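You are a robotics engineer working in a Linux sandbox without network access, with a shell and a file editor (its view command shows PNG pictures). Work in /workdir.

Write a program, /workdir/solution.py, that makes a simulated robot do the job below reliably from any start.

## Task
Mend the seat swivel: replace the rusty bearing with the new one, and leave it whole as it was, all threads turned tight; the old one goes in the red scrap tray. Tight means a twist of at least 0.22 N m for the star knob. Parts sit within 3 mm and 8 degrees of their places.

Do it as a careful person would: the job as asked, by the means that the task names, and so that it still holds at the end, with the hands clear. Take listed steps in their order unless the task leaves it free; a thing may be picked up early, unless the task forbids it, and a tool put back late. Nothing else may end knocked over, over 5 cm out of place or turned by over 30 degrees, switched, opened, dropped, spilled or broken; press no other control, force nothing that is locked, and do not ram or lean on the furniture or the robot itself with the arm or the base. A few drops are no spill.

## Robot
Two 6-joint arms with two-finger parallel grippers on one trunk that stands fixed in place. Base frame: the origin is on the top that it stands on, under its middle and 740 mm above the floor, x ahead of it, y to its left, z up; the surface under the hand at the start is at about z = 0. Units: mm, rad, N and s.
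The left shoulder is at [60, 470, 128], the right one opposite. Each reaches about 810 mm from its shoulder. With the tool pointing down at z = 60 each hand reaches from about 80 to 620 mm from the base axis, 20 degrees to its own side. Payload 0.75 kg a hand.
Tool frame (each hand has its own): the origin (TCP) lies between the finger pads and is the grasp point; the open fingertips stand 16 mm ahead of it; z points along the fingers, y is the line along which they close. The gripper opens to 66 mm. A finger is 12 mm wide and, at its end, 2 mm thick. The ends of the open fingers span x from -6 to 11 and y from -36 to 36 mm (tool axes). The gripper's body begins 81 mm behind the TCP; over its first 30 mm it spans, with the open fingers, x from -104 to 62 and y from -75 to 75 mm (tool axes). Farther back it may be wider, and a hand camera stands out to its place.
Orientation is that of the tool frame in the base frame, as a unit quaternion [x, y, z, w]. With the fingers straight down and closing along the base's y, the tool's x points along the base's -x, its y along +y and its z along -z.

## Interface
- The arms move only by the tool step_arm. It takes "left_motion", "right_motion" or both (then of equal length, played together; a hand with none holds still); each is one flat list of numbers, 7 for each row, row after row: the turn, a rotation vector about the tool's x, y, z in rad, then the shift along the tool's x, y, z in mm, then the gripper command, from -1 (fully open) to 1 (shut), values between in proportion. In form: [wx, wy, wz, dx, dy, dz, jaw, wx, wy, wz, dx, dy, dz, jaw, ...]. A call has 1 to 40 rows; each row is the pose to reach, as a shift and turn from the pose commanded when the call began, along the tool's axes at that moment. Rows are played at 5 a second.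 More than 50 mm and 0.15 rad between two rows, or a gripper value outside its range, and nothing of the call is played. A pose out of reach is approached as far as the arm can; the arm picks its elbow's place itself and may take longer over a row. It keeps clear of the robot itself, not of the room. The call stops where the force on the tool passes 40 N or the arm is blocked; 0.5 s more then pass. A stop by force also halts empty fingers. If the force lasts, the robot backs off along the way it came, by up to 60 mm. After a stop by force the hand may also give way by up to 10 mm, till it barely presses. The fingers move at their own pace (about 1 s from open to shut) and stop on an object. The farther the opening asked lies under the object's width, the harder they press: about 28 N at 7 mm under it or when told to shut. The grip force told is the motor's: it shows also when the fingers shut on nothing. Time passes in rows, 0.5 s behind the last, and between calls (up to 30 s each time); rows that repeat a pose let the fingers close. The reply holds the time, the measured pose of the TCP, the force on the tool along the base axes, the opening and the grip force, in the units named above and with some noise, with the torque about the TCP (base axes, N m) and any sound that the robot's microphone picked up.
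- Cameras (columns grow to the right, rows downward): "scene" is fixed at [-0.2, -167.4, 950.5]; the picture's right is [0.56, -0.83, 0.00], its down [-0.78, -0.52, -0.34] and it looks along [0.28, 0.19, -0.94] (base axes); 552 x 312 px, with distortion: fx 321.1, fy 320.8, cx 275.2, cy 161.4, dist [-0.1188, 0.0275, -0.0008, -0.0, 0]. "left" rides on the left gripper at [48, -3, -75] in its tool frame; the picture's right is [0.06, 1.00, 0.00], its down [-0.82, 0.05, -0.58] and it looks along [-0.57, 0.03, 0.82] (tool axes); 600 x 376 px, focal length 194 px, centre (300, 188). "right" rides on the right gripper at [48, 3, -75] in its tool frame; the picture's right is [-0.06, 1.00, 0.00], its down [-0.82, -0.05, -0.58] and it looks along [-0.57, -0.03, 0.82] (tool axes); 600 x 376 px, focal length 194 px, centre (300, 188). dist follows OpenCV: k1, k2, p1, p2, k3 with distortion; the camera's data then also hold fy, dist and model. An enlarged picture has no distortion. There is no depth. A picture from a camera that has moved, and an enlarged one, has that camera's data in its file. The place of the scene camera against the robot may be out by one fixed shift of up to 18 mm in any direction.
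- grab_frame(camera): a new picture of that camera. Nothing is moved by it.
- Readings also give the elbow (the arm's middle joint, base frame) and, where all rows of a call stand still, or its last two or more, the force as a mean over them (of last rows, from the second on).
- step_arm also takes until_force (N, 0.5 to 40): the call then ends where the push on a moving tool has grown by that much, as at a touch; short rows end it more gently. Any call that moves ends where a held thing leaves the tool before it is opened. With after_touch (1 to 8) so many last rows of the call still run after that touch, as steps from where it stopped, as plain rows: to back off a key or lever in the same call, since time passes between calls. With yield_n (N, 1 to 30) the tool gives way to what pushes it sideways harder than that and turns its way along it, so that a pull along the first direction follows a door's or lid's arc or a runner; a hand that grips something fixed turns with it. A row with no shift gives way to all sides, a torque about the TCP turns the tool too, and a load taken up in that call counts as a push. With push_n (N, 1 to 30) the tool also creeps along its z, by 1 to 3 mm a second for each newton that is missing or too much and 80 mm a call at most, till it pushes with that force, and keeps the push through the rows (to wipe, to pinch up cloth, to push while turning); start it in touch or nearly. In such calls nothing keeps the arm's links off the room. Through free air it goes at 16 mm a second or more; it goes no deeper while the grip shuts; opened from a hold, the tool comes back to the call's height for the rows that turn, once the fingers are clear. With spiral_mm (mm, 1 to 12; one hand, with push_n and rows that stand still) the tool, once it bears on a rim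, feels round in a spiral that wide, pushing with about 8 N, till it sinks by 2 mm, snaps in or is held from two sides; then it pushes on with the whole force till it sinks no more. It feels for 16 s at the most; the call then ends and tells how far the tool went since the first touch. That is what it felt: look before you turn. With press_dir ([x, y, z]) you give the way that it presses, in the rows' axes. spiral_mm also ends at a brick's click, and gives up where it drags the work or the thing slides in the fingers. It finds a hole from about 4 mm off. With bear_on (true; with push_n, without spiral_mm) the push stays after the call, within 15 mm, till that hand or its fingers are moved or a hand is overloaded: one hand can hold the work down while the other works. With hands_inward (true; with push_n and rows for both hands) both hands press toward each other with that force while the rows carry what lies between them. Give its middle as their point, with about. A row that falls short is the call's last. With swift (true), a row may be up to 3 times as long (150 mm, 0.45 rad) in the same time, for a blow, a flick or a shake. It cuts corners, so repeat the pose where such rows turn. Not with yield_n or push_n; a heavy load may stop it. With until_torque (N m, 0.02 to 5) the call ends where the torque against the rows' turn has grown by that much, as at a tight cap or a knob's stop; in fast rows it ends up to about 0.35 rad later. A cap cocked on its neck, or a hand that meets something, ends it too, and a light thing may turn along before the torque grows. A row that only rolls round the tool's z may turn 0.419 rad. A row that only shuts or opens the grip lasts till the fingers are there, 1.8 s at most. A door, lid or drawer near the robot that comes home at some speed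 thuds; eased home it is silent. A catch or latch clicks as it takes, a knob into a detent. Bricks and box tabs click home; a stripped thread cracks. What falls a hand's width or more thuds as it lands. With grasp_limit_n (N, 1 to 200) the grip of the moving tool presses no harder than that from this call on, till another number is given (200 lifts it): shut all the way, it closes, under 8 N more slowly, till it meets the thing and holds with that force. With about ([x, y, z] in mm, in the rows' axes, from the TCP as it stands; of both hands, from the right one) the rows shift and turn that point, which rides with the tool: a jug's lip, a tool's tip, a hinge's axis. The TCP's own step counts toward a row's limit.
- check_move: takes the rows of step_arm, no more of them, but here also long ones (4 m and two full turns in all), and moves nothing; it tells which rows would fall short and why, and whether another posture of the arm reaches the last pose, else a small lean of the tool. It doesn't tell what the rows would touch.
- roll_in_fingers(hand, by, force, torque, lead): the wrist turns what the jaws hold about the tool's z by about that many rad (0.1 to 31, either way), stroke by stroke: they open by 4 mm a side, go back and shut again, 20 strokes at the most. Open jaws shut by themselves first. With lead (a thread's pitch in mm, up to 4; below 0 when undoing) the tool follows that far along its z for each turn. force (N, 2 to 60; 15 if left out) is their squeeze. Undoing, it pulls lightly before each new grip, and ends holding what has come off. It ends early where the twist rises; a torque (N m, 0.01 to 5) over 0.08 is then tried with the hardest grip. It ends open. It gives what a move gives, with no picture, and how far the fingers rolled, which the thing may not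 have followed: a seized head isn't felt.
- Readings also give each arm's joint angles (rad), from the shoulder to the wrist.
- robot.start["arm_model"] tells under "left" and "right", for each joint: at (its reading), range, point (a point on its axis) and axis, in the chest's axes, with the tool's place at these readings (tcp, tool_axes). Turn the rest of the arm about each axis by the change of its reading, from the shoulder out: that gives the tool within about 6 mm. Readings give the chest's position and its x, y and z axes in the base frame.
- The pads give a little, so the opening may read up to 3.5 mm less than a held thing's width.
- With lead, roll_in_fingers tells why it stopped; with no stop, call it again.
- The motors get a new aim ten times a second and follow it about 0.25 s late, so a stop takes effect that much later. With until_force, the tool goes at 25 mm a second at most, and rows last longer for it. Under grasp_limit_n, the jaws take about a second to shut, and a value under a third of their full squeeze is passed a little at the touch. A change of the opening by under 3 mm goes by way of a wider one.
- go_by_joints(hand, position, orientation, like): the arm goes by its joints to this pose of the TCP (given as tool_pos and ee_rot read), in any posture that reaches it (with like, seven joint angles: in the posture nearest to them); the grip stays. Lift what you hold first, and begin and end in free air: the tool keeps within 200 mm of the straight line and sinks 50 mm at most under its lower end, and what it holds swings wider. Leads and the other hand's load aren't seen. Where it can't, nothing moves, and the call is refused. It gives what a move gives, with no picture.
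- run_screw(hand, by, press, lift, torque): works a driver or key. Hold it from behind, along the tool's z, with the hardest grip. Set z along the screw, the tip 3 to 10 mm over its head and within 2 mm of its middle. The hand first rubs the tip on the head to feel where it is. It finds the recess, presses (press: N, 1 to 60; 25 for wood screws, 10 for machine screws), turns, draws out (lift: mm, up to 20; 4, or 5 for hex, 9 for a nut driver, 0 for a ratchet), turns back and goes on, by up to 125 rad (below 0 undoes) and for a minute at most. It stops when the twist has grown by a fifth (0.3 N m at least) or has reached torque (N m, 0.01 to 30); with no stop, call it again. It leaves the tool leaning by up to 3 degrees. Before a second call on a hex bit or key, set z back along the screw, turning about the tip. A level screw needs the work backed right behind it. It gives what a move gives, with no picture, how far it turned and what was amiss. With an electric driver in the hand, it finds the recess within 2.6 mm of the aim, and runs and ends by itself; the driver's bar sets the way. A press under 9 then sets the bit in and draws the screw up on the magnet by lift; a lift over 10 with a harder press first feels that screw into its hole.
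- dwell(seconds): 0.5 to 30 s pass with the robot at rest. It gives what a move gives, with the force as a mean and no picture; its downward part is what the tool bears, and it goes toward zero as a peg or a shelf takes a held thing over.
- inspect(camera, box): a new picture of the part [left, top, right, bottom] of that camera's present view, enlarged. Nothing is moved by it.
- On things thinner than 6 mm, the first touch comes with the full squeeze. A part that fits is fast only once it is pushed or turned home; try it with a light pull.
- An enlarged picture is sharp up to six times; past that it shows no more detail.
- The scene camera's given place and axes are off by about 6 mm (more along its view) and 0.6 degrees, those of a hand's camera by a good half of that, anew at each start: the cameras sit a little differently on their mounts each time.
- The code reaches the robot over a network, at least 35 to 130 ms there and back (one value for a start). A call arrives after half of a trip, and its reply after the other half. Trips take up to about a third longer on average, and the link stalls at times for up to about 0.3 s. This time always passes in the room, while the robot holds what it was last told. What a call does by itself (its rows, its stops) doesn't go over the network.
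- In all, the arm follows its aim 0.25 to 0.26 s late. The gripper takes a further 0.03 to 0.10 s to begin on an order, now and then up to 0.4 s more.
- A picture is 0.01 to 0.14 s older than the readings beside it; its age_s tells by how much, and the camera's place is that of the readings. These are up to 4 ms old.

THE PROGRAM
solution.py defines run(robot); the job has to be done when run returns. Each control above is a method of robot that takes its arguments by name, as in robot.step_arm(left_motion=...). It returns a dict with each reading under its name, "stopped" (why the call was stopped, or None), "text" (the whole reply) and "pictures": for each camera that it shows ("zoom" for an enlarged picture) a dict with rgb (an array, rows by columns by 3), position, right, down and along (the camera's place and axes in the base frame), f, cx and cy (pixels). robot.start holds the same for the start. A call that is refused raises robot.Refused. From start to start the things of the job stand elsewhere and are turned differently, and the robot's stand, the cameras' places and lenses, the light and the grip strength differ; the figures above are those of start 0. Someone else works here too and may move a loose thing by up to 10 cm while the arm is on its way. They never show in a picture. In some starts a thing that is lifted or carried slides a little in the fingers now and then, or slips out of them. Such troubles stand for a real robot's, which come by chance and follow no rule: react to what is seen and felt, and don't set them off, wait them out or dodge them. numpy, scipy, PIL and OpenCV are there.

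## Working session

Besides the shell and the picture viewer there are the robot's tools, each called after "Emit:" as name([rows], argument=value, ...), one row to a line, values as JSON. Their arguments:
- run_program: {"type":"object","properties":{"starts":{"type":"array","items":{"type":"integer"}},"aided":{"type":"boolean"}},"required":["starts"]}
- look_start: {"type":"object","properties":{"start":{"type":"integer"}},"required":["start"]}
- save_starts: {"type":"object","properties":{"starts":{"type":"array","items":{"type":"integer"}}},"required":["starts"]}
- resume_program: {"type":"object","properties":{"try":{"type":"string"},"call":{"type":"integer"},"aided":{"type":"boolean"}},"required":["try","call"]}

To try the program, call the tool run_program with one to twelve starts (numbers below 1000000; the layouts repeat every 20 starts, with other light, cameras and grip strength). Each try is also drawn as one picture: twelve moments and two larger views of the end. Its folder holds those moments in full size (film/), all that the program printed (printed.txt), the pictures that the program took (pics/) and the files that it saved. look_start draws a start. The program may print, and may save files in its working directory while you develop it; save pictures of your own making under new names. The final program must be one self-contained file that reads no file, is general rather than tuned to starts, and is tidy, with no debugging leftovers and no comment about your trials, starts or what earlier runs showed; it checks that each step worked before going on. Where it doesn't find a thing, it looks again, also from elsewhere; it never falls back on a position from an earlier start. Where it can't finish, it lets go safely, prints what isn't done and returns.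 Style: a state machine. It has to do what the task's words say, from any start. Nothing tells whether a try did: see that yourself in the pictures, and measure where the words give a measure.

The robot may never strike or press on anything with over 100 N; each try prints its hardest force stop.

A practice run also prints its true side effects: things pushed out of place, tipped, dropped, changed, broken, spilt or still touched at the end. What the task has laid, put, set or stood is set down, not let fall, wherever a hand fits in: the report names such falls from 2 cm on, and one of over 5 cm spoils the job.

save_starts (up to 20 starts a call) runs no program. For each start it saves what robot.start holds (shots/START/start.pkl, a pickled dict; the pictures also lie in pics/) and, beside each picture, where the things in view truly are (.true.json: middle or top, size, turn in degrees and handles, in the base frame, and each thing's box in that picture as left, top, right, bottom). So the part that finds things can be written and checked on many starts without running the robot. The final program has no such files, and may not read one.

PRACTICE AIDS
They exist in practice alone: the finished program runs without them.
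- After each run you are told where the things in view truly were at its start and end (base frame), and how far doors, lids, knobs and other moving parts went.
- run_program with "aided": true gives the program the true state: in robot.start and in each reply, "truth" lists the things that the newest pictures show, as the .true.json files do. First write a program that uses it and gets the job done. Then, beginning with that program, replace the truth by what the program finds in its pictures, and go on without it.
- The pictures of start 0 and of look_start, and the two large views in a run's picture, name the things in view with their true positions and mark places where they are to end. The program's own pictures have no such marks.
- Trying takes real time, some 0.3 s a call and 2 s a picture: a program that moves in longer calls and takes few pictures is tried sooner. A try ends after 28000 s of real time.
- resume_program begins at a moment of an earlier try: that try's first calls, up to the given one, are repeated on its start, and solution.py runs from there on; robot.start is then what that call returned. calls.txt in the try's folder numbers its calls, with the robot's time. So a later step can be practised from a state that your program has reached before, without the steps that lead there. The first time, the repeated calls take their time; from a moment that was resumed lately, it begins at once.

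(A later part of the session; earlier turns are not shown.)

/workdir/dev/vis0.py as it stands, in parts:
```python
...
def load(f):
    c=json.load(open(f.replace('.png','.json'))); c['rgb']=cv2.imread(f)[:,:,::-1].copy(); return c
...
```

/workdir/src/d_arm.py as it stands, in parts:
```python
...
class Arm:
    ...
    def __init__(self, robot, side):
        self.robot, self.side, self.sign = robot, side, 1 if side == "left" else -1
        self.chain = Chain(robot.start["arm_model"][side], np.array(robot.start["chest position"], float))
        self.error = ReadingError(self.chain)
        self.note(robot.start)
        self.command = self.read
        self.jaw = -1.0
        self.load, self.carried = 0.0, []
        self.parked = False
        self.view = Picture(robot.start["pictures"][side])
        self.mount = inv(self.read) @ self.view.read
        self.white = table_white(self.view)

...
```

```bash
cd /workdir && c(){ grep -B$2 -A$3 -m${4:-9} Setback runs/011_start$1/say.txt | grep -v "see stand" | cut -c1-260; echo ======; }; c 1 7 3; c 17 5 3; c 9 6 12 1
```

```text
[243] settle 1 [-0.15  0.17 -0.01] [-0.7  -0.46  0.49] push 4.9
[244] shut new bearing 50.4 [-0.35 -0.11 -0.43]
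[244] STATE lift new bearing post left t 330.7
[247]   see new bearing 244/247=0.99 tint [0.06 0.05] off [  1.59  -1.67 -10.25] [-0.58  0.6  -0.  ]
[247] STATE carry new bearing post left t 333.5
[247] aim new bearing post 0.0 [338.64  -5.42  56.  ]
[248]   >> step_arm {} stopped in row 9 (left hand): the held thing left the tool; the commanded pose is now the measured one | stopped in row 9 (left hand): the held thing left the tool; the commanded pose is now the measured one
[248] PRINT Setback: the arm was stopped
[248] STATE recover new bearing post left t 335.9
[252] STATE take_stock new bearing post left t 340.9
--
[369] settle 3 [ 0.14 -0.08  0.2 ] [-0.37  0.63 -0.09] push 3.8
[370] shut brass collar 27.0 [ 0.37 -0.58 -0.24]
[370] STATE lift brass collar post right t 477.7
[373]   see brass collar 200/201=1.00 tint [0.27 1.06] off [-0.51  0.17  0.33] [-0.37  0.14 -0.  ]
[373] STATE carry brass collar post right t 480.3
[373] aim brass collar post 0.0 [338.64  -5.42 101.  ]
[374]   >> step_arm {} stopped in row 11 (right hand): the held thing left the tool; the commanded pose is now the measured one | stopped in row 11 (right hand): the held thing left the tool; the commanded pose is now the measured one
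[374] PRINT Setback: the arm was stopped
[374] STATE recover brass collar post right t 483.1
[377] STATE take_stock brass collar post right t 486.6
--
[384]   see brass collar 0/0=0.00 tint [0. 0.] off [-15.65 -20.94  -7.13] [0. 0. 0.]
[386]   see brass collar 54/168=0.32 tint [0.25 1.17] off [ 4.71  2.2  -6.29] [-0.35  0.07 -0.  ]
[387]   see brass collar 50/72=0.69 tint [0.11 0.29] off [7.82 1.11 0.6 ] [-0.16  0.02 -0.  ]
[387] STATE choose brass collar post right t 489.8
[387] plan brass collar post strain 34.8 left [ 17.26 -10.46]
[387] STATE approach brass collar post left t 489.8
[391]   >> step_arm {} stopped in row 17 (left hand): the force on the tool passed its limit at 40 N (the readings are from after the stop); the commanded pose is now the measured one | stopped in row 17 (left hand): the force on the tool passed its limit at 4
[391] PRINT Setback: the arm was stopped
[391] STATE recover brass collar post left t 500.7
[392] STATE take_stock brass collar post left t 502.5
======
[376] STATE grasp star knob post right t 487.4
[378] settle 1 [-0.04 -0.   -0.15] [ 0.63  0.02 -0.06] push 4.7
[379] shut star knob 37.8 [-0.29  0.21 -1.06]
[379] STATE lift star knob post right t 492.5
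[380]   >> step_arm {} stopped in row 5 (right hand): the held thing left the tool; the commanded pose is now the measured one | stopped in row 5 (right hand): the held thing left the tool; the commanded pose is now the measured one
[380] PRINT Setback: the arm was stopped
[380] STATE recover star knob post right t 495.0
[383] STATE take_stock star knob post right t 500.4
======
[155] shut brass collar 28.0 [ 1.04  0.14 -1.06]
[155] STATE lift brass collar table right t 211.2
[158]   see brass collar 185/185=1.00 tint [0.33 1.54] off [ 0.82  1.14 -0.1 ] [-0.07  0.13 -0.  ]
[158] STATE carry brass collar table right t 213.9
[158] aim brass collar table 0.0 [180. -80.   0.]
[159]   >> step_arm {} stopped in row 9 (right hand): the held thing left the tool; the commanded pose is now the measured one | stopped in row 9 (right hand): the held thing left the tool; the commanded pose is now the measured one
[159] PRINT Setback: the arm was stopped
[159] STATE recover brass collar table right t 216.3
[160] STATE take_stock brass collar table right t 217.8
[163] sight right innov [-0.09 -0.11  0.04] [-0.29 -0.15 -0.32] left [-0.04  0.07 -0.13] J6 -0.0
[164]   see brass collar 61/220=0.28 tint [0.21 0.08] off [-6.91 -4.21  3.14] [0.01 0.07 0.  ]
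[165]   see brass collar 51/197=0.26 tint [0.22 0.08] off [  5.61   5.88 -13.23] [ 0.05  0.12 -0.  ]
[166]   see brass collar 45/214=0.21 tint [0.21 0.08] off [ -0.34  -0.11 -11.36] [-0.03  0.06  0.  ]
[167]   see brass collar 0/0=0.00 tint [0. 0.] off [-13.07 -21.47  -7.3 ] [0. 0. 0.]
[169]   see brass collar 46/151=0.30 tint [0.24 1.19] off [ 3.83  1.57 -4.18] [ 0.33 -0.04  0.  ]
[170]   see brass collar 46/192=0.24 tint [0.24 1.01] off [-4.21  3.69  0.05] [ 0.15 -0.04  0.  ]
[171]   see brass collar 60/168=0.36 tint [0.26 1.12] off [ -2.12 -12.09   6.77] [0.07 0.05 0.  ]
[172]   see brass collar 17/109=0.16 tint [-0. -0.] off [10.72  6.01 -4.9 ] [ 0.01 -0.02 -0.  ]
======
```

```bash
cd /workdir && c(){ grep -B$2 -A$3 -m${4:-9} Setback runs/011_start$1/say.txt | grep -v "see stand" | cut -c1-200; echo ======; }; c 7 12 22 2; c 11 12 2 1
```

```text
[65] settle 2 [ 0.21 -0.06 -0.23] [-0.44 -0.39  1.34] push 7.4
[66] shut star knob 38.9 [0.7  0.05 1.32]
[66] STATE unscrew star knob table right t 89.3
[69]   pull 0.1 -18.4
[71] STATE wind star knob table right t 96.6
[74] sight right innov [-0.08  0.02 -0.18] [0.12 0.1  0.  ] left [0.04 0.11 0.  ] J6 2.22
[75]   see star knob 262/286=0.92 tint [-0.02 -0.07] off [-0.48  1.28 -0.06] [ 0.09  0.53 -0.81]
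[75] knob [ -0.94   0.8  114.13] 72.1508259256431
[75] STATE grasp star knob table right t 100.5
[77] settle 2 [-0.18  0.21 -0.08] [0.42 0.72 0.58] push -7.3
[78] shut star knob 28.8 [-5.57 -0.04  0.15]
[78] PRINT Setback: the fingers have missed the star knob
[78] STATE recover star knob table right t 106.7
[80] STATE take_stock star knob table right t 109.8
[84] sight right innov [-0.35  1.16  0.17] [2.93 0.27 0.49] left [1.15 0.84 0.19] J6 -0.03
[85]   see star knob 220/232=0.95 tint [-0.01 -0.09] off [-0.64 -0.34  2.96] [1.14 0.02 1.17]
[85] STATE choose star knob table right t 113.8
[85] plan star knob table strain 16.3 right [0. 0.]
[85] STATE approach star knob table right t 113.8
[88] sight right innov [ 0.2  -0.73  0.05] [-1.85 -0.15 -0.03] left [-1.49 -0.25 -0.07] J6 -0.28
[89]   see star knob 248/270=0.92 tint [ 0.02 -0.04] off [ 0.4   0.15 -0.99] [-0.05 -0.16 -0.35]
[89] STATE wind star knob table right t 117.6
[91] sight right innov [ 0.01 -0.15  0.13] [-0.35  0.26  0.  ] left [-0.35  0.06 -0.02] J6 2.23
[92]   see star knob 272/284=0.96 tint [-0.   -0.09] off [0.65 1.23 0.01] [-0.06  0.57 -0.08]
[92] knob [ -0.89   0.7  114.48] 72.89497950652479
[92] STATE grasp star knob table right t 121.1
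[96] settle 3 [-0.13  0.07  0.22] [-0.22  0.17 -0.56] push 15.7
[97] shut star knob 38.2 [-0.12  0.08 -0.99]
[97] STATE unscrew star knob table right t 131.1
[100]   pull 0.1 -24.3
[102] STATE wind star knob table right t 138.4
--
[140] sight right innov [ 0.   -0.05  0.11] [ 0.06 -0.06  0.13] left [-0.08 -0.01  0.11] J6 2.22
[141]   see star knob 255/283=0.90 tint [-0.02 -0.09] off [ 1.66 -0.5  -3.44] [ 0.48  0.05 -1.64]
[141] knob [ -1.15   0.87 117.5 ] 142.72534122218974
[141] STATE grasp star knob table right t 192.9
[145] settle 4 [-0.19  0.2   0.06] [-0.26 -0.25  0.88] push 10.4
[146] shut star knob 38.5 [0.26 0.35 0.87]
[146] STATE unscrew star knob table right t 203.6
[149]   pull 1.9 -13.4
[151] STATE wind star knob table right t 210.9
[154] sight right innov [-0.01 -0.11  0.03] [-0.16  0.04  0.15] left [-0.22  0.01  0.13] J6 2.22
[155]   see star knob 61/302=0.20 tint [0.21 0.37] off [ 3.59 -0.21  2.37] [  0.03   0.41 -14.17]
[155] PRINT Setback: the star knob is not to be seen on the post
[155] STATE recover star knob table right t 214.8
[156] STATE take_stock star knob table right t 217.2
[160] sight right innov [-0.05 -0.27  0.01] [-0.86  0.33 -0.86] left [-0.21  0.23 -0.45] J6 -0.02
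[161]   see star knob 63/235=0.27 tint [0.31 0.7 ] off [-7.33 -3.8  -1.3 ] [  0.17  -0.4  -34.29]
[162]   see star knob 45/240=0.19 tint [0.01 0.02] off [-0.94  7.69 -2.16] [ 0.06 -0.18 39.85]
[163]   see star knob 30/75=0.40 tint [0.21 0.16] off [ -3.01 -11.72  -2.1 ] [ 0.19  0.04 -4.68]
[165]   see star knob 41/94=0.44 tint [0.04 0.03] off [-2.58 -3.96 -5.89] [ 0.17 -0.24  2.1 ]
[166]   see star knob 69/168=0.41 tint [-0.01 -0.04] off [-3.13 -0.6  -1.81] [0.04 0.19 1.98]
[167]   see star knob 31/64=0.48 tint [0.32 1.09] off [ 6.5  11.61  2.62] [-0.11  0.11 17.52]
[168]   see star knob 43/159=0.27 tint [0.26 0.19] off [  6.11 -10.78  14.07] [-0.04  0.07 -4.1 ]
[170]   see star knob 67/192=0.35 tint [-0.02 -0.05] off [-11.01 -11.56  -0.43] [ 0.5   0.26 -7.84]
[171]   see star knob 72/198=0.36 tint [-0.02 -0.06] off [ 1.12 12.25 -2.86] [ 0.37  0.01 11.18]
[172]   see star knob 38/103=0.37 tint [0.04 0.06] off [ 6.31  1.68 -6.41] [ 0.05  0.14 -2.02]
[175]   see star knob 27/99=0.27 tint [0.25 0.08] off [-13.01   7.23   3.65] [-0.03  0.05  1.4 ]
[181]   see star knob 34/93=0.37 tint [0.23 0.18] off [ -1.06 -13.44  -2.3 ] [-0.03 -0.02 -6.74]
[183]   see star knob 35/69=0.51 tint [0.32 1.14] off [ 2.13 12.73 -1.53] [-0.    0.1  17.78]
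[188]   see star knob 32/130=0.25 tint [0.28 0.17] off [13.51  7.88  1.98] [ 0.34 -0.29 -5.34]
[194]   see star knob 32/132=0.24 tint [0.24 0.08] off [ -1.48   1.41 -15.91] [0.17 0.21 6.09]
[200]   see star knob 13/23=0.57 tint [0.08 0.05] off [-7.84 13.92 -3.57] [-0.02 -0.03 -1.04]
[202]   see star knob 40/98=0.41 tint [0.03 0.03] off [ -1.42 -10.5   -6.07] [-0.25 -0.19 16.16]
[207]   see star knob 0/0=0.00 tint [0. 0.] off [-19.93 -16.06  -8.04] [ 0.   -0.   -6.03]
======
[0] STATE survey  None  t 0
[1]   see fingers 221/292=0.76 [-0.88  1.54 -0.79]
[2]   see find stand 98/124=0.79
[3]   see fingers 252/291=0.87 [ 2.77 -3.27  1.04]
[4]   see find stand 87/128=0.68
[4] sight left innov [ 1.33  2.82 -1.4 ] [ 12.62 -14.21  13.4 ] left [ 9.81 -9.02  6.47] J6 -1.05
[4] sight right innov [3.75 4.11 1.57] [-7.24 15.07 24.67] left [9.01 1.47 2.47] J6 0.89
[4] stand [359.9 -17.7  -0. ] 1.1098320580164254
[4] STATE find_things  None  t 0
[6]   see scrap tray 123/133=0.92 tint [1.11 0.15] off [-14.37   0.64   6.78] [-0.38 -0.16 -2.13]
[8]   see new bearing 220/231=0.95 tint [ 0.02 -0.01] off [-0.46 -0.7   6.28] [ 1.01 -0.46 -0.  ]
[13]   see spider 166/327=0.51 tint [-0.01  0.18] off [ -6.61  -2.57 -13.79] [0.12 0.06 0.96]
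[13] PRINT Setback: the spider is not to be seen
[13] STATE recover  None right t 9.9
[13] STATE choose  None right t 9.9
======
```

```bash
cd /workdir && cat > dev/pic.py <<'EOF'
"""pic.py RUN cols n...: montage of the raw pictures of these calls"""
import sys, pickle, glob, cv2, numpy as np
ims=[]; cols=int(sys.argv[1]); run=None
for a in sys.argv[2:]:
    if ':' in a:
        run, a = a.split(':'); P = pickle.load(open(f'/workdir/runs/{run}/log.pkl','rb'))
    r = P['log'][int(a)-1-P['base']][2]
    for p in r['pictures'].values():
        im = cv2.imdecode(p['rgb'],1)[:,:,::-1]; im=(255*(im/255.)**.75).astype(np.uint8).copy()
        im = cv2.resize(im,(600,376)); cv2.putText(im,f'{run}:{a}',(4,14),0,.5,(0,255,255),1); ims.append(im)
ims += [ims[0]*0]*(-len(ims)%cols)
cv2.imwrite('/workdir/v/m.png', np.vstack([np.hstack(ims[i:i+cols]) for i in range(0,len(ims),cols)]))
EOF
grep -A16 -m1 Setback runs/011_start1/say.txt | cut -c1-130 | tail -12; awk '/\[391\] PRINT/,/STATE grasp/' runs/011_start1/say.txt | cut -c1-130;  grep -A18 -m1 Setback runs/011_start17/say.txt | cut -c1-130| tail -14; awk '/\[172\]/,/STATE grasp/' runs/011_start9/say.txt | cut -c1-130
```

```text
[256]   see new bearing 106/326=0.33 tint [0.04 0.08] off [-1.03  0.01  9.16] [-0.54  0.47  0.  ]
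[257]   see new bearing 120/328=0.37 tint [0.02 0.09] off [-0.71  1.87  2.92] [-0.39 -0.01 -0.  ]
[258]   see new bearing 106/334=0.32 tint [0.03 0.09] off [-1.39  2.83 -4.69] [ 0.19 -0.11  0.  ]
[259]   see new bearing 110/366=0.30 tint [-0.08  0.16] off [-7.62  8.01  3.93] [-0.15 -0.06  0.  ]
[260]   see new bearing 93/344=0.27 tint [-0.01  0.06] off [ 4.93  2.88 -5.47] [-0.35 -0.48  0.  ]
[261]   see new bearing 80/385=0.21 tint [0.01 0.02] off [-6.6   7.82  5.25] [ 0.13 -0.17 -0.  ]
[262]   see new bearing 17/281=0.06 tint [0.   0.01] off [  5.36 -14.06   6.64] [-0.03 -0.02 -0.  ]
[264]   see new bearing 87/318=0.27 tint [0.02 0.02] off [ -6.49 -12.42   1.28] [0.41 0.03 0.  ]
[265]   see new bearing 73/242=0.30 tint [0.04 0.03] off [ 21.23   5.44 -13.56] [-0.02  0.28  0.  ]
[266]   see new bearing 68/263=0.26 tint [0.13 0.07] off [ 13.68 -12.02 -15.02] [-0.01  0.14 -0.  ]
[267]   see new bearing 32/108=0.30 tint [0.   0.02] off [-4.67 -1.17 -7.66] [-0.07 -0.06  0.  ]
[269]   see new bearing 73/75=0.97 tint [0.03 0.06] off [ 2.35  8.18 -4.66] [-0.41  0.37 -0.  ]
[391] PRINT Setback: the arm was stopped
[391] STATE recover brass collar post left t 500.7
[392] STATE take_stock brass collar post left t 502.5
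[395]   see stand 211/232=0.91
[395] sight left innov [ 0.21  0.09 -0.09] [ 0.44 -1.15 -0.34] left [ 0.23 -0.42 -0.16] J6 0.09
[396]   see brass collar 61/208=0.29 tint [0.23 0.08] off [ 3.58 -4.82 -1.22] [0.36 0.15 0.  ]
[397]   see brass collar 56/208=0.27 tint [0.23 0.08] off [ 3.09 -4.03 -9.09] [ 0.39  0.02 -0.  ]
[398]   see brass collar 58/222=0.26 tint [0.23 0.08] off [ -0.59  -0.28 -11.61] [ 0.49  0.25 -0.  ]
[399]   see brass collar 105/177=0.59 tint [0.11 0.37] off [ 7.8  12.48  3.72] [ 0.34  0.06 -0.  ]
[401]   see brass collar 245/245=1.00 tint [0.13 0.7 ] off [-0.33 -0.21  0.  ] [ 0.44  0.16 -0.  ]
[401] STATE choose brass collar post left t 506.5
[401] plan brass collar post strain 3.1 right [0.85 7.95]
[401] STATE approach brass collar post right t 506.5
[406]   see brass collar 235/237=0.99 tint [0.33 1.44] off [ 0.54 -1.04  0.09] [-0.68 -0.02  0.  ]
[408]   see brass collar 52/235=0.22 tint [0.02 0.03] off [0.3  9.84 4.63] [-0.01 -0.04  0.  ]
[410]   see brass collar 274/275=1.00 tint [0.32 1.22] off [ 1.34 -0.07  0.08] [-0.38 -0.04 -0.  ]
[410] STATE choose brass collar post right t 517.8
[410] plan brass collar post strain 10.9 right [ 7.69 -2.19]
[410] STATE approach brass collar post right t 517.8
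[415]   see brass collar 238/241=0.99 tint [0.34 1.46] off [-0.21  0.48  0.35] [-0.09  0.19  0.  ]
[417]   see brass collar 255/255=1.00 tint [0.3  1.43] off [ 0.19  0.5  -0.08] [ 0.01  0.06 -0.  ]
[417] STATE grasp brass collar post right t 527.8
[387]   see star knob 58/213=0.27 tint [0.32 0.68] off [ 3.67  2.66 -6.7 ] [ -0.06   0.46 -23.39]
[388]   see star knob 58/217=0.27 tint [0.3  0.59] off [ 2.36  2.89 -7.07] [  0.22   0.33 -27.51]
[389]   see star knob 0/0=0.00 tint [0. 0.] off [ -1.77 -11.76  -6.26] [ 0.   -0.   -8.97]
[391]   see star knob 38/61=0.62 tint [0.32 1.2 ] off [  4.93   6.1  -11.49] [-0.04  0.05 14.07]
[392]   see star knob 0/0=0.00 tint [0. 0.] off [ -9.03 -14.64 -11.32] [-0.    0.   -5.54]
[396]   see star knob 119/172=0.69 tint [ 0.02 -0.03] off [-13.38   9.36 -16.82] [-0.27  0.14 -7.2 ]
[396] STATE choose star knob post right t 508.9
[396] plan star knob post strain 27.2 right [0. 0.]
[396] STATE approach star knob post right t 508.9
[399]   see star knob 224/235=0.95 tint [-0.02 -0.12] off [ 2.81 -2.27 20.97] [-0.42  0.1  -0.79]
[401]   see star knob 213/219=0.97 tint [-0.01 -0.12] off [-0.32  0.24 -1.14] [ 0.08 -0.02  0.02]
[401] STATE grasp star knob post right t 515.3
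[403] settle 1 [-0.05  0.08 -0.1 ] [ 0.17  0.37 -0.83] push 6.5
[404] shut star knob 38.6 [ 0.07 -0.22 -1.44]
[172]   see brass collar 17/109=0.16 tint [-0. -0.] off [10.72  6.01 -4.9 ] [ 0.01 -0.02 -0.  ]
[174]   see brass collar 226/231=0.98 tint [-0.08  0.44] off [ 0.79 -0.28  1.34] [-0.16  0.38 -0.  ]
[177]   see brass collar 19/145=0.13 tint [-0.  0.] off [8.98 4.27 5.82] [ 0.02 -0.   -0.  ]
[183]   see brass collar 0/0=0.00 tint [0. 0.] off [-13.71 -20.67  -8.12] [0. 0. 0.]
[189]   see brass collar 18/201=0.09 tint [0.   0.02] off [5.69 9.64 0.15] [-0.    0.02  0.  ]
[191]   see brass collar 176/185=0.95 tint [0.29 1.15] off [0.36 0.31 0.63] [-0.28  0.22 -0.  ]
[191] STATE choose brass collar table right t 238.0
[191] plan spider table strain 7.4 right [-0.  8.]
[191] STATE approach spider table right t 238.0
[195]   see stand 246/272=0.90
[195] sight right innov [ 0.06 -0.08 -0.15] [-0.56  0.87 -0.42] left [-0.02  0.04 -0.03] J6 -0.55
[196]   see spider 478/497=0.96 tint [0.21 0.09] off [-0.01  0.01  0.01] [-0.3   0.07  3.5 ]
[198]   see stand 233/240=0.97
[198] sight right innov [-0.13  0.07  0.07] [-0.1  -0.12  0.12] left [-0.01  0.01  0.01] J6 -0.62
[199]   see spider 461/477=0.97 tint [0.21 0.1 ] off [ 0.07  0.2  -0.07] [-0.35 -0.05 -0.07]
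[199] STATE grasp spider table right t 246.4
```

```bash
cd /workdir && ls && wc -l src/* && cat src/a_geom.py src/b_fit.py
```

```text
dev
pics
runs
shots
solution.py
src
start0
v
   78 src/a_geom.py
  227 src/b_fit.py
  155 src/c_models.py
  328 src/d_arm.py
  113 src/e_see.py
  598 src/f_job.py
 1499 total
import cv2
import numpy as np
from scipy.linalg import block_diag
from scipy.spatial.transform import Rotation

# ---------------------------------------------------------------- geometry

DOWN = np.diag([-1.0, 1.0, -1.0])
UP = np.array([0.0, 0.0, 1.0])


def rot(vector):
    return Rotation.from_rotvec(vector).as_matrix()


def rotvec(matrix):
    return Rotation.from_matrix(matrix[:3, :3]).as_rotvec()


def rot_z(angle):
    return rot([0.0, 0.0, angle])


def pose(rotation=None, place=(0.0, 0.0, 0.0)):
    out = np.eye(4)
    if rotation is not None:
        out[:3, :3] = rotation
    out[:3, 3] = place
    return out


def shift(x=0.0, y=0.0, z=0.0):
    return pose(None, (x, y, z))


def inv(frame):
    return pose(frame[:3, :3].T, -frame[:3, :3].T @ frame[:3, 3])


def apply(frame, points):
    return np.asarray(points, float) @ frame[:3, :3].T + frame[:3, 3]


def unit(vector):
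    return vector / np.maximum(np.linalg.norm(vector, axis=-1, keepdims=True), 1e-9)


def wrap(angle, period=2 * np.pi):
    return (angle + period / 2) % period - period / 2


def yaw_of(frame):
    return np.arctan2(frame[1, 0], frame[0, 0])


def ring(radius, z, count=48, centre=(0.0, 0.0)):
    turn = np.arange(count) * 2 * np.pi / count
    return np.c_[centre[0] + radius * np.cos(turn), centre[1] + radius * np.sin(turn), np.full(count, float(z))]


def drum(radius, low, high):
    return np.r_[ring(radius, low), ring(radius, high)]


def block(xs, ys, zs, round_off=0.0):
    """Points whose convex hull is a box with rounded edges."""
    inset = np.array([round_off, -round_off])
    corners = np.array([[x, y, z] for x in xs + inset for y in ys + inset for z in zs + inset])
    if not round_off:
        return corners
    steps = (-1.0, -0.414, 0.0, 0.414, 1.0)
    ways = unit(np.array([[x, y, z] for x in steps for y in steps for z in steps if max(abs(x), abs(y), abs(z)) == 1]))
    middle = corners.mean(0)
    return np.concatenate([c + round_off * ways[(ways * (c - middle) >= 0).all(1)] for c in corners])


def star(points, count, first=0.0):
    return [points @ rot_z(first + 2 * np.pi * k / count).T for k in range(count)]


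# ---------------------------------------------------------------- pictures and edge fitting

class Picture:
    """A hand camera's picture, with the camera's pose as the arm reads it."""

    def __init__(self, data):
        self.rgb = cv2.GaussianBlur(np.asarray(data["rgb"], np.float32), (0, 0), 0.7)
        self.height, self.width = self.rgb.shape[:2]
        self.f = float(data["f"])
        self.centre = np.array([data["cx"], data["cy"]], float) - 0.5
        axes = np.array([data["right"], data["down"], data["along"]], float).T
        self.read = pose(Rotation.from_matrix(axes).as_matrix(), data["position"])
        self.white = np.ones(3, np.float32)

    def project(self, points):
        return self.centre + self.f * points[..., :2] / np.maximum(points[..., 2:], 5.0)

    def rays(self, pixels):
        flat = (np.asarray(pixels, float) - self.centre) / self.f
        return np.concatenate([flat, np.ones(flat.shape[:-1] + (1,))], -1)

    def sample(self, pixels, image=None):
        pixels = np.asarray(pixels, np.float32)
        return cv2.remap(self.rgb if image is None else image, pixels[..., 0], pixels[..., 1],
                         cv2.INTER_LINEAR, borderMode=cv2.BORDER_REPLICATE)

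    def inside(self, pixels, margin=3):
        return ((pixels >= margin) & (pixels < [self.width - margin, self.height - margin])).all(-1)

    def mask(self, bodies, grow=0):
        """Pixels that convex bodies, given in the camera's frame, cover."""
        out = np.zeros((self.height, self.width), np.uint8)
        for body in bodies:
            if body[:, 2].max() > 5.0:
                flat = np.clip(self.project(body), -8000, 8000)
                cv2.fillConvexPoly(out, cv2.convexHull(np.round(flat).astype(np.int32)), 1)
        if grow >= 1:
            out = (cv2.distanceTransform(1 - out, cv2.DIST_L2, 3) <= grow).astype(np.uint8)
        return out

    def covered(self, pixels, mask):
        cols = np.clip(np.round(pixels[..., 0]).astype(int), 0, self.width - 1)
        rows = np.clip(np.round(pixels[..., 1]).astype(int), 0, self.height - 1)
        return mask[rows, cols] > 0


class Edge:
    """An outline of a model: the silhouette of a convex body, or a rim (a closed line that is seen whole).

    Going outward across it the colour `channel` falls (with no channel, the colour merely changes) by about
    `contrast` or more. It is not looked for where one of the bodies `hidden_by` lies in the same line of sight.
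    """

    def __init__(self, points, channel=None, contrast=6.0, hidden_by=(), within=None, side=0, where=None, pure=False):
        self.points, self.channel, self.contrast = points, channel, contrast
        self.hidden_by, self.within, self.side, self.where, self.pure = hidden_by, within, side, where, pure

    def trace(self, picture, frame, spacing):
        """Points along the outline in the camera's frame, and their outward normals in the picture."""
        points = apply(frame, self.points)
        if points[:, 2].min() < 10.0:
            return np.zeros((0, 3)), np.zeros((0, 2))
        flat = picture.project(points)
        order = cv2.convexHull(flat.astype(np.float32), returnPoints=False)[:, 0]
        order = np.r_[order, order[0]]
        runs = np.diff(flat[order], axis=0)
        length = np.r_[0.0, np.cumsum(np.linalg.norm(runs, axis=1) + 1e-6)]
        count = int(np.clip(length[-1] / spacing, 16, 600))
        at = (np.arange(count) + 0.5) * length[-1] / count
        k = np.searchsorted(length, at) - 1
        share = ((at - length[k]) / (length[k + 1] - length[k]))[:, None]
        traced = points[order[k]] * (1 - share) + points[order[k + 1]] * share
        normals = unit(np.c_[runs[k, 1], -runs[k, 0]])
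        pixels = picture.project(traced)
        normals *= np.sign(((pixels - flat.mean(0)) * normals).sum(1))[:, None]
        keep = picture.inside(pixels)
        if len(self.hidden_by):
            hiding = picture.mask([apply(frame, body) for body in self.hidden_by])
            keep &= ~picture.covered(pixels + 2.5 * normals, hiding)
        if self.within is not None:
            keep &= picture.covered(pixels + 4 * normals, picture.mask([apply(frame, self.within)]))
        if self.where is not None:
            keep &= self.where(apply(inv(frame), traced))
        if self.side:
            upward = picture.project(traced + frame[:3, 2]) - pixels
            keep &= self.side * (unit(upward) * normals).sum(1) > 0.1
        return traced[keep], normals[keep]

    def response(self, picture, pixels, normals, reach):
        """How strong an edge lies at each whole pixel step along the normals, in units of the contrast."""
        steps = np.arange(-reach - 3, reach + 4)
        line = pixels[:, None] + steps[None, :, None] * normals[:, None]
        across = 1.5 * np.c_[-normals[:, 1], normals[:, 0]][:, None]
        colour = sum(picture.sample(line + k * across) for k in (-1, 0, 1)) / 3 * picture.white
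        fall = colour[:, 2:-4] - colour[:, 4:-2]
        if self.channel is None:
            strength = np.linalg.norm(fall, axis=2) / np.sqrt(3)
        else:
            strength = np.maximum(fall @ np.asarray(self.channel, np.float32), 0.0)
        allowed = picture.inside(line[:, 3:-3], 2)
        if self.pure:
            level = colour @ np.asarray(self.channel, np.float32)
            allowed &= level[:, 6:] < 0.3 * level[:, :-6]
        return strength / self.contrast, allowed


class Fit:
    """A fitted pose: how much of the outline was found, and the covariance of its turn and shift."""

    def __init__(self, frame, found=0, sought=0, covariance=None, marks=()):
        self.frame, self.found, self.sought, self.marks = frame, found, sought, marks
        self.share = found / max(sought, 1)
        self.covariance = np.eye(6) * 1e6 if covariance is None else covariance

    def merit(self):
        return self.found - 0.3 * (self.sought - self.found)


def nudge(frame, step):
    """The frame after a turn about its own origin and a shift, both along its own axes."""
    return frame @ pose(rot(step[:3]), step[3:])


def edge_peaks(picture, edges, frame, blind, reach, spacing):
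    """For points along the outlines: how they move with the pose, and the likeliest edges near each."""
    rows = []
    for edge in edges:
        points, normals = edge.trace(picture, frame, spacing)
        pixels = picture.project(points)
        if blind is not None:
            seen = ~picture.covered(pixels, blind)
            points, normals, pixels = points[seen], normals[seen], pixels[seen]
        if not len(points):
            continue
        strength, allowed = edge.response(picture, pixels, normals, reach)
        before, here, after = strength[:, :-2], strength[:, 1:-1], strength[:, 2:]
        peak = (here > before) & (here >= after) & (here > 0.4) & allowed[:, 1:-1]
        offset = np.arange(-reach + 1, reach) + 0.5 * (after - before) / np.maximum(2 * here - before - after, 1e-6)
        worth = np.where(peak, here / (here + 1.0), 0.0)
        if blind is not None:
            worth *= ~picture.covered(pixels[:, None] + np.where(peak, offset, 0.0)[..., None] * normals[:, None], blind)
        pull = np.c_[normals, -(normals * points[:, :2]).sum(1) / points[:, 2]] * (picture.f / points[:, 2:])
        pull = pull @ frame[:3, :3]
        rows.append((np.c_[np.cross(apply(inv(frame), points), pull), pull], np.where(peak, offset, 0.0), worth, pixels))
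    return [np.concatenate(column) for column in zip(*rows)] if rows else None


def fit_pose(picture, edges, guess, doubt, blind=None, reach=12, spacing=5.0, start=None):
    """Pull a model's outlines onto the picture's edges.

    `guess` is the model's pose in the camera's frame and `doubt` how far off it may be: three turns (rad) and three
    shifts (mm) along its own axes. The search begins `reach` pixels wide and narrows down.
    """
    frame = guess if start is None else start
    belief = np.diag(1.0 / np.square(doubt))
    width = float(reach)
    for last in (False,) * 4 + (True,):
        peaks = edge_peaks(picture, edges, frame, blind, int(max(width, 4)) + 2, spacing)
        if peaks is None:
            return Fit(frame)
        slopes, offsets, worth, pixels = peaks
        strayed = np.r_[rotvec(inv(guess) @ frame), (inv(guess) @ frame)[:3, 3]]
        step = np.zeros(6)
        for _ in range(4):
            sigma = max(width / 2, 0.9)
            miss = offsets - (slopes @ step)[:, None]
            liking = worth ** 3 * np.exp(-0.5 * (miss / sigma) ** 2)
            best = np.arange(len(miss)), liking.argmax(1)
            weight = liking[best] / (liking[best] + 0.05) / (1 + (miss[best] / sigma) ** 2) / (3 * sigma ** 2)
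            normal = slopes.T @ (slopes * weight[:, None]) + belief
            step = np.linalg.solve(normal, slopes.T @ (weight * offsets[best]) - belief @ strayed)
            width *= (1.8 / max(reach, 1.8)) ** (1 / 13)
        frame = nudge(frame, step)
        if last:
            hit = (np.abs(miss[best]) < 1.3) & (worth[best] > 0)
            return Fit(frame, int(hit.sum()), len(hit), np.linalg.inv(normal), (pixels, hit, miss[best]))


def grid(*spans):
    """All steps (three turns, three shifts) made of the given values; a number stands for itself alone."""
    return np.stack(np.meshgrid(*[np.atleast_1d(span) for span in spans], indexing="ij"), -1).reshape(-1, 6).astype(float)


def span(extent, step):
    return np.linspace(-extent, extent, 2 * int(np.ceil(extent / step)) + 1)


def search(picture, edges, guess, steps, blind=None, blur=2.0, keep=3):
    """The few poses, out of the guess nudged by each step, whose outlines agree best with the picture."""
    soft = cv2.GaussianBlur(picture.rgb, (0, 0), blur / 2) * picture.white
    turns = guess[:3, :3] @ Rotation.from_rotvec(steps[:, :3]).as_matrix()
    places = apply(guess, steps[:, 3:])
    score = np.zeros(len(steps))
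    for edge in edges:
        points, normals = edge.trace(picture, guess, 3.0 * blur)
        if not len(points):
            continue
        local = apply(inv(guess), points).astype(np.float32)
        image = soft if edge.channel is None else soft @ np.asarray(edge.channel, np.float32)
        for k in range(0, len(steps), 4000):
            some = slice(k, k + 4000)
            pixels = picture.project(local @ turns[some].transpose(0, 2, 1) + places[some, None])
            fall = picture.sample(pixels - blur * normals, image) - picture.sample(pixels + blur * normals, image)
            strength = (np.linalg.norm(fall, axis=2) / np.sqrt(3) if edge.channel is None else fall) / edge.contrast
            worth = strength / (np.abs(strength) + 2.0)
            unseen = ~picture.inside(pixels) if blind is None else ~picture.inside(pixels) | picture.covered(pixels, blind)
            score[some] += np.where(unseen, 0.15, worth).sum(1)
    corners = apply(guess, np.concatenate([edge.points[::max(1, len(edge.points) // 8)] for edge in edges]))
    chosen, outlines = [], []
    for k in np.argsort(-score)[:60]:
        frame = nudge(guess, steps[k])
        outline = picture.project(apply(frame @ inv(guess), corners))
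        if all(np.abs(outline - other).max() > 3 * blur for other in outlines):
            chosen.append(frame)
            outlines.append(outline)
        if len(chosen) == keep:
            break
    return chosen


def locate(picture, edges, guess, doubt, steps, blind=None, blur=2.0, keep=3, spacing=4.0):
    """Search coarsely, refine the best few poses and return the one with the most outline found."""
    fits = [fit_pose(picture, edges, guess, doubt, blind, int(2 * blur + 2), spacing, start)
            for start in search(picture, edges, guess, steps, blind, blur, keep)]
    return max(fits, key=Fit.merit)
```

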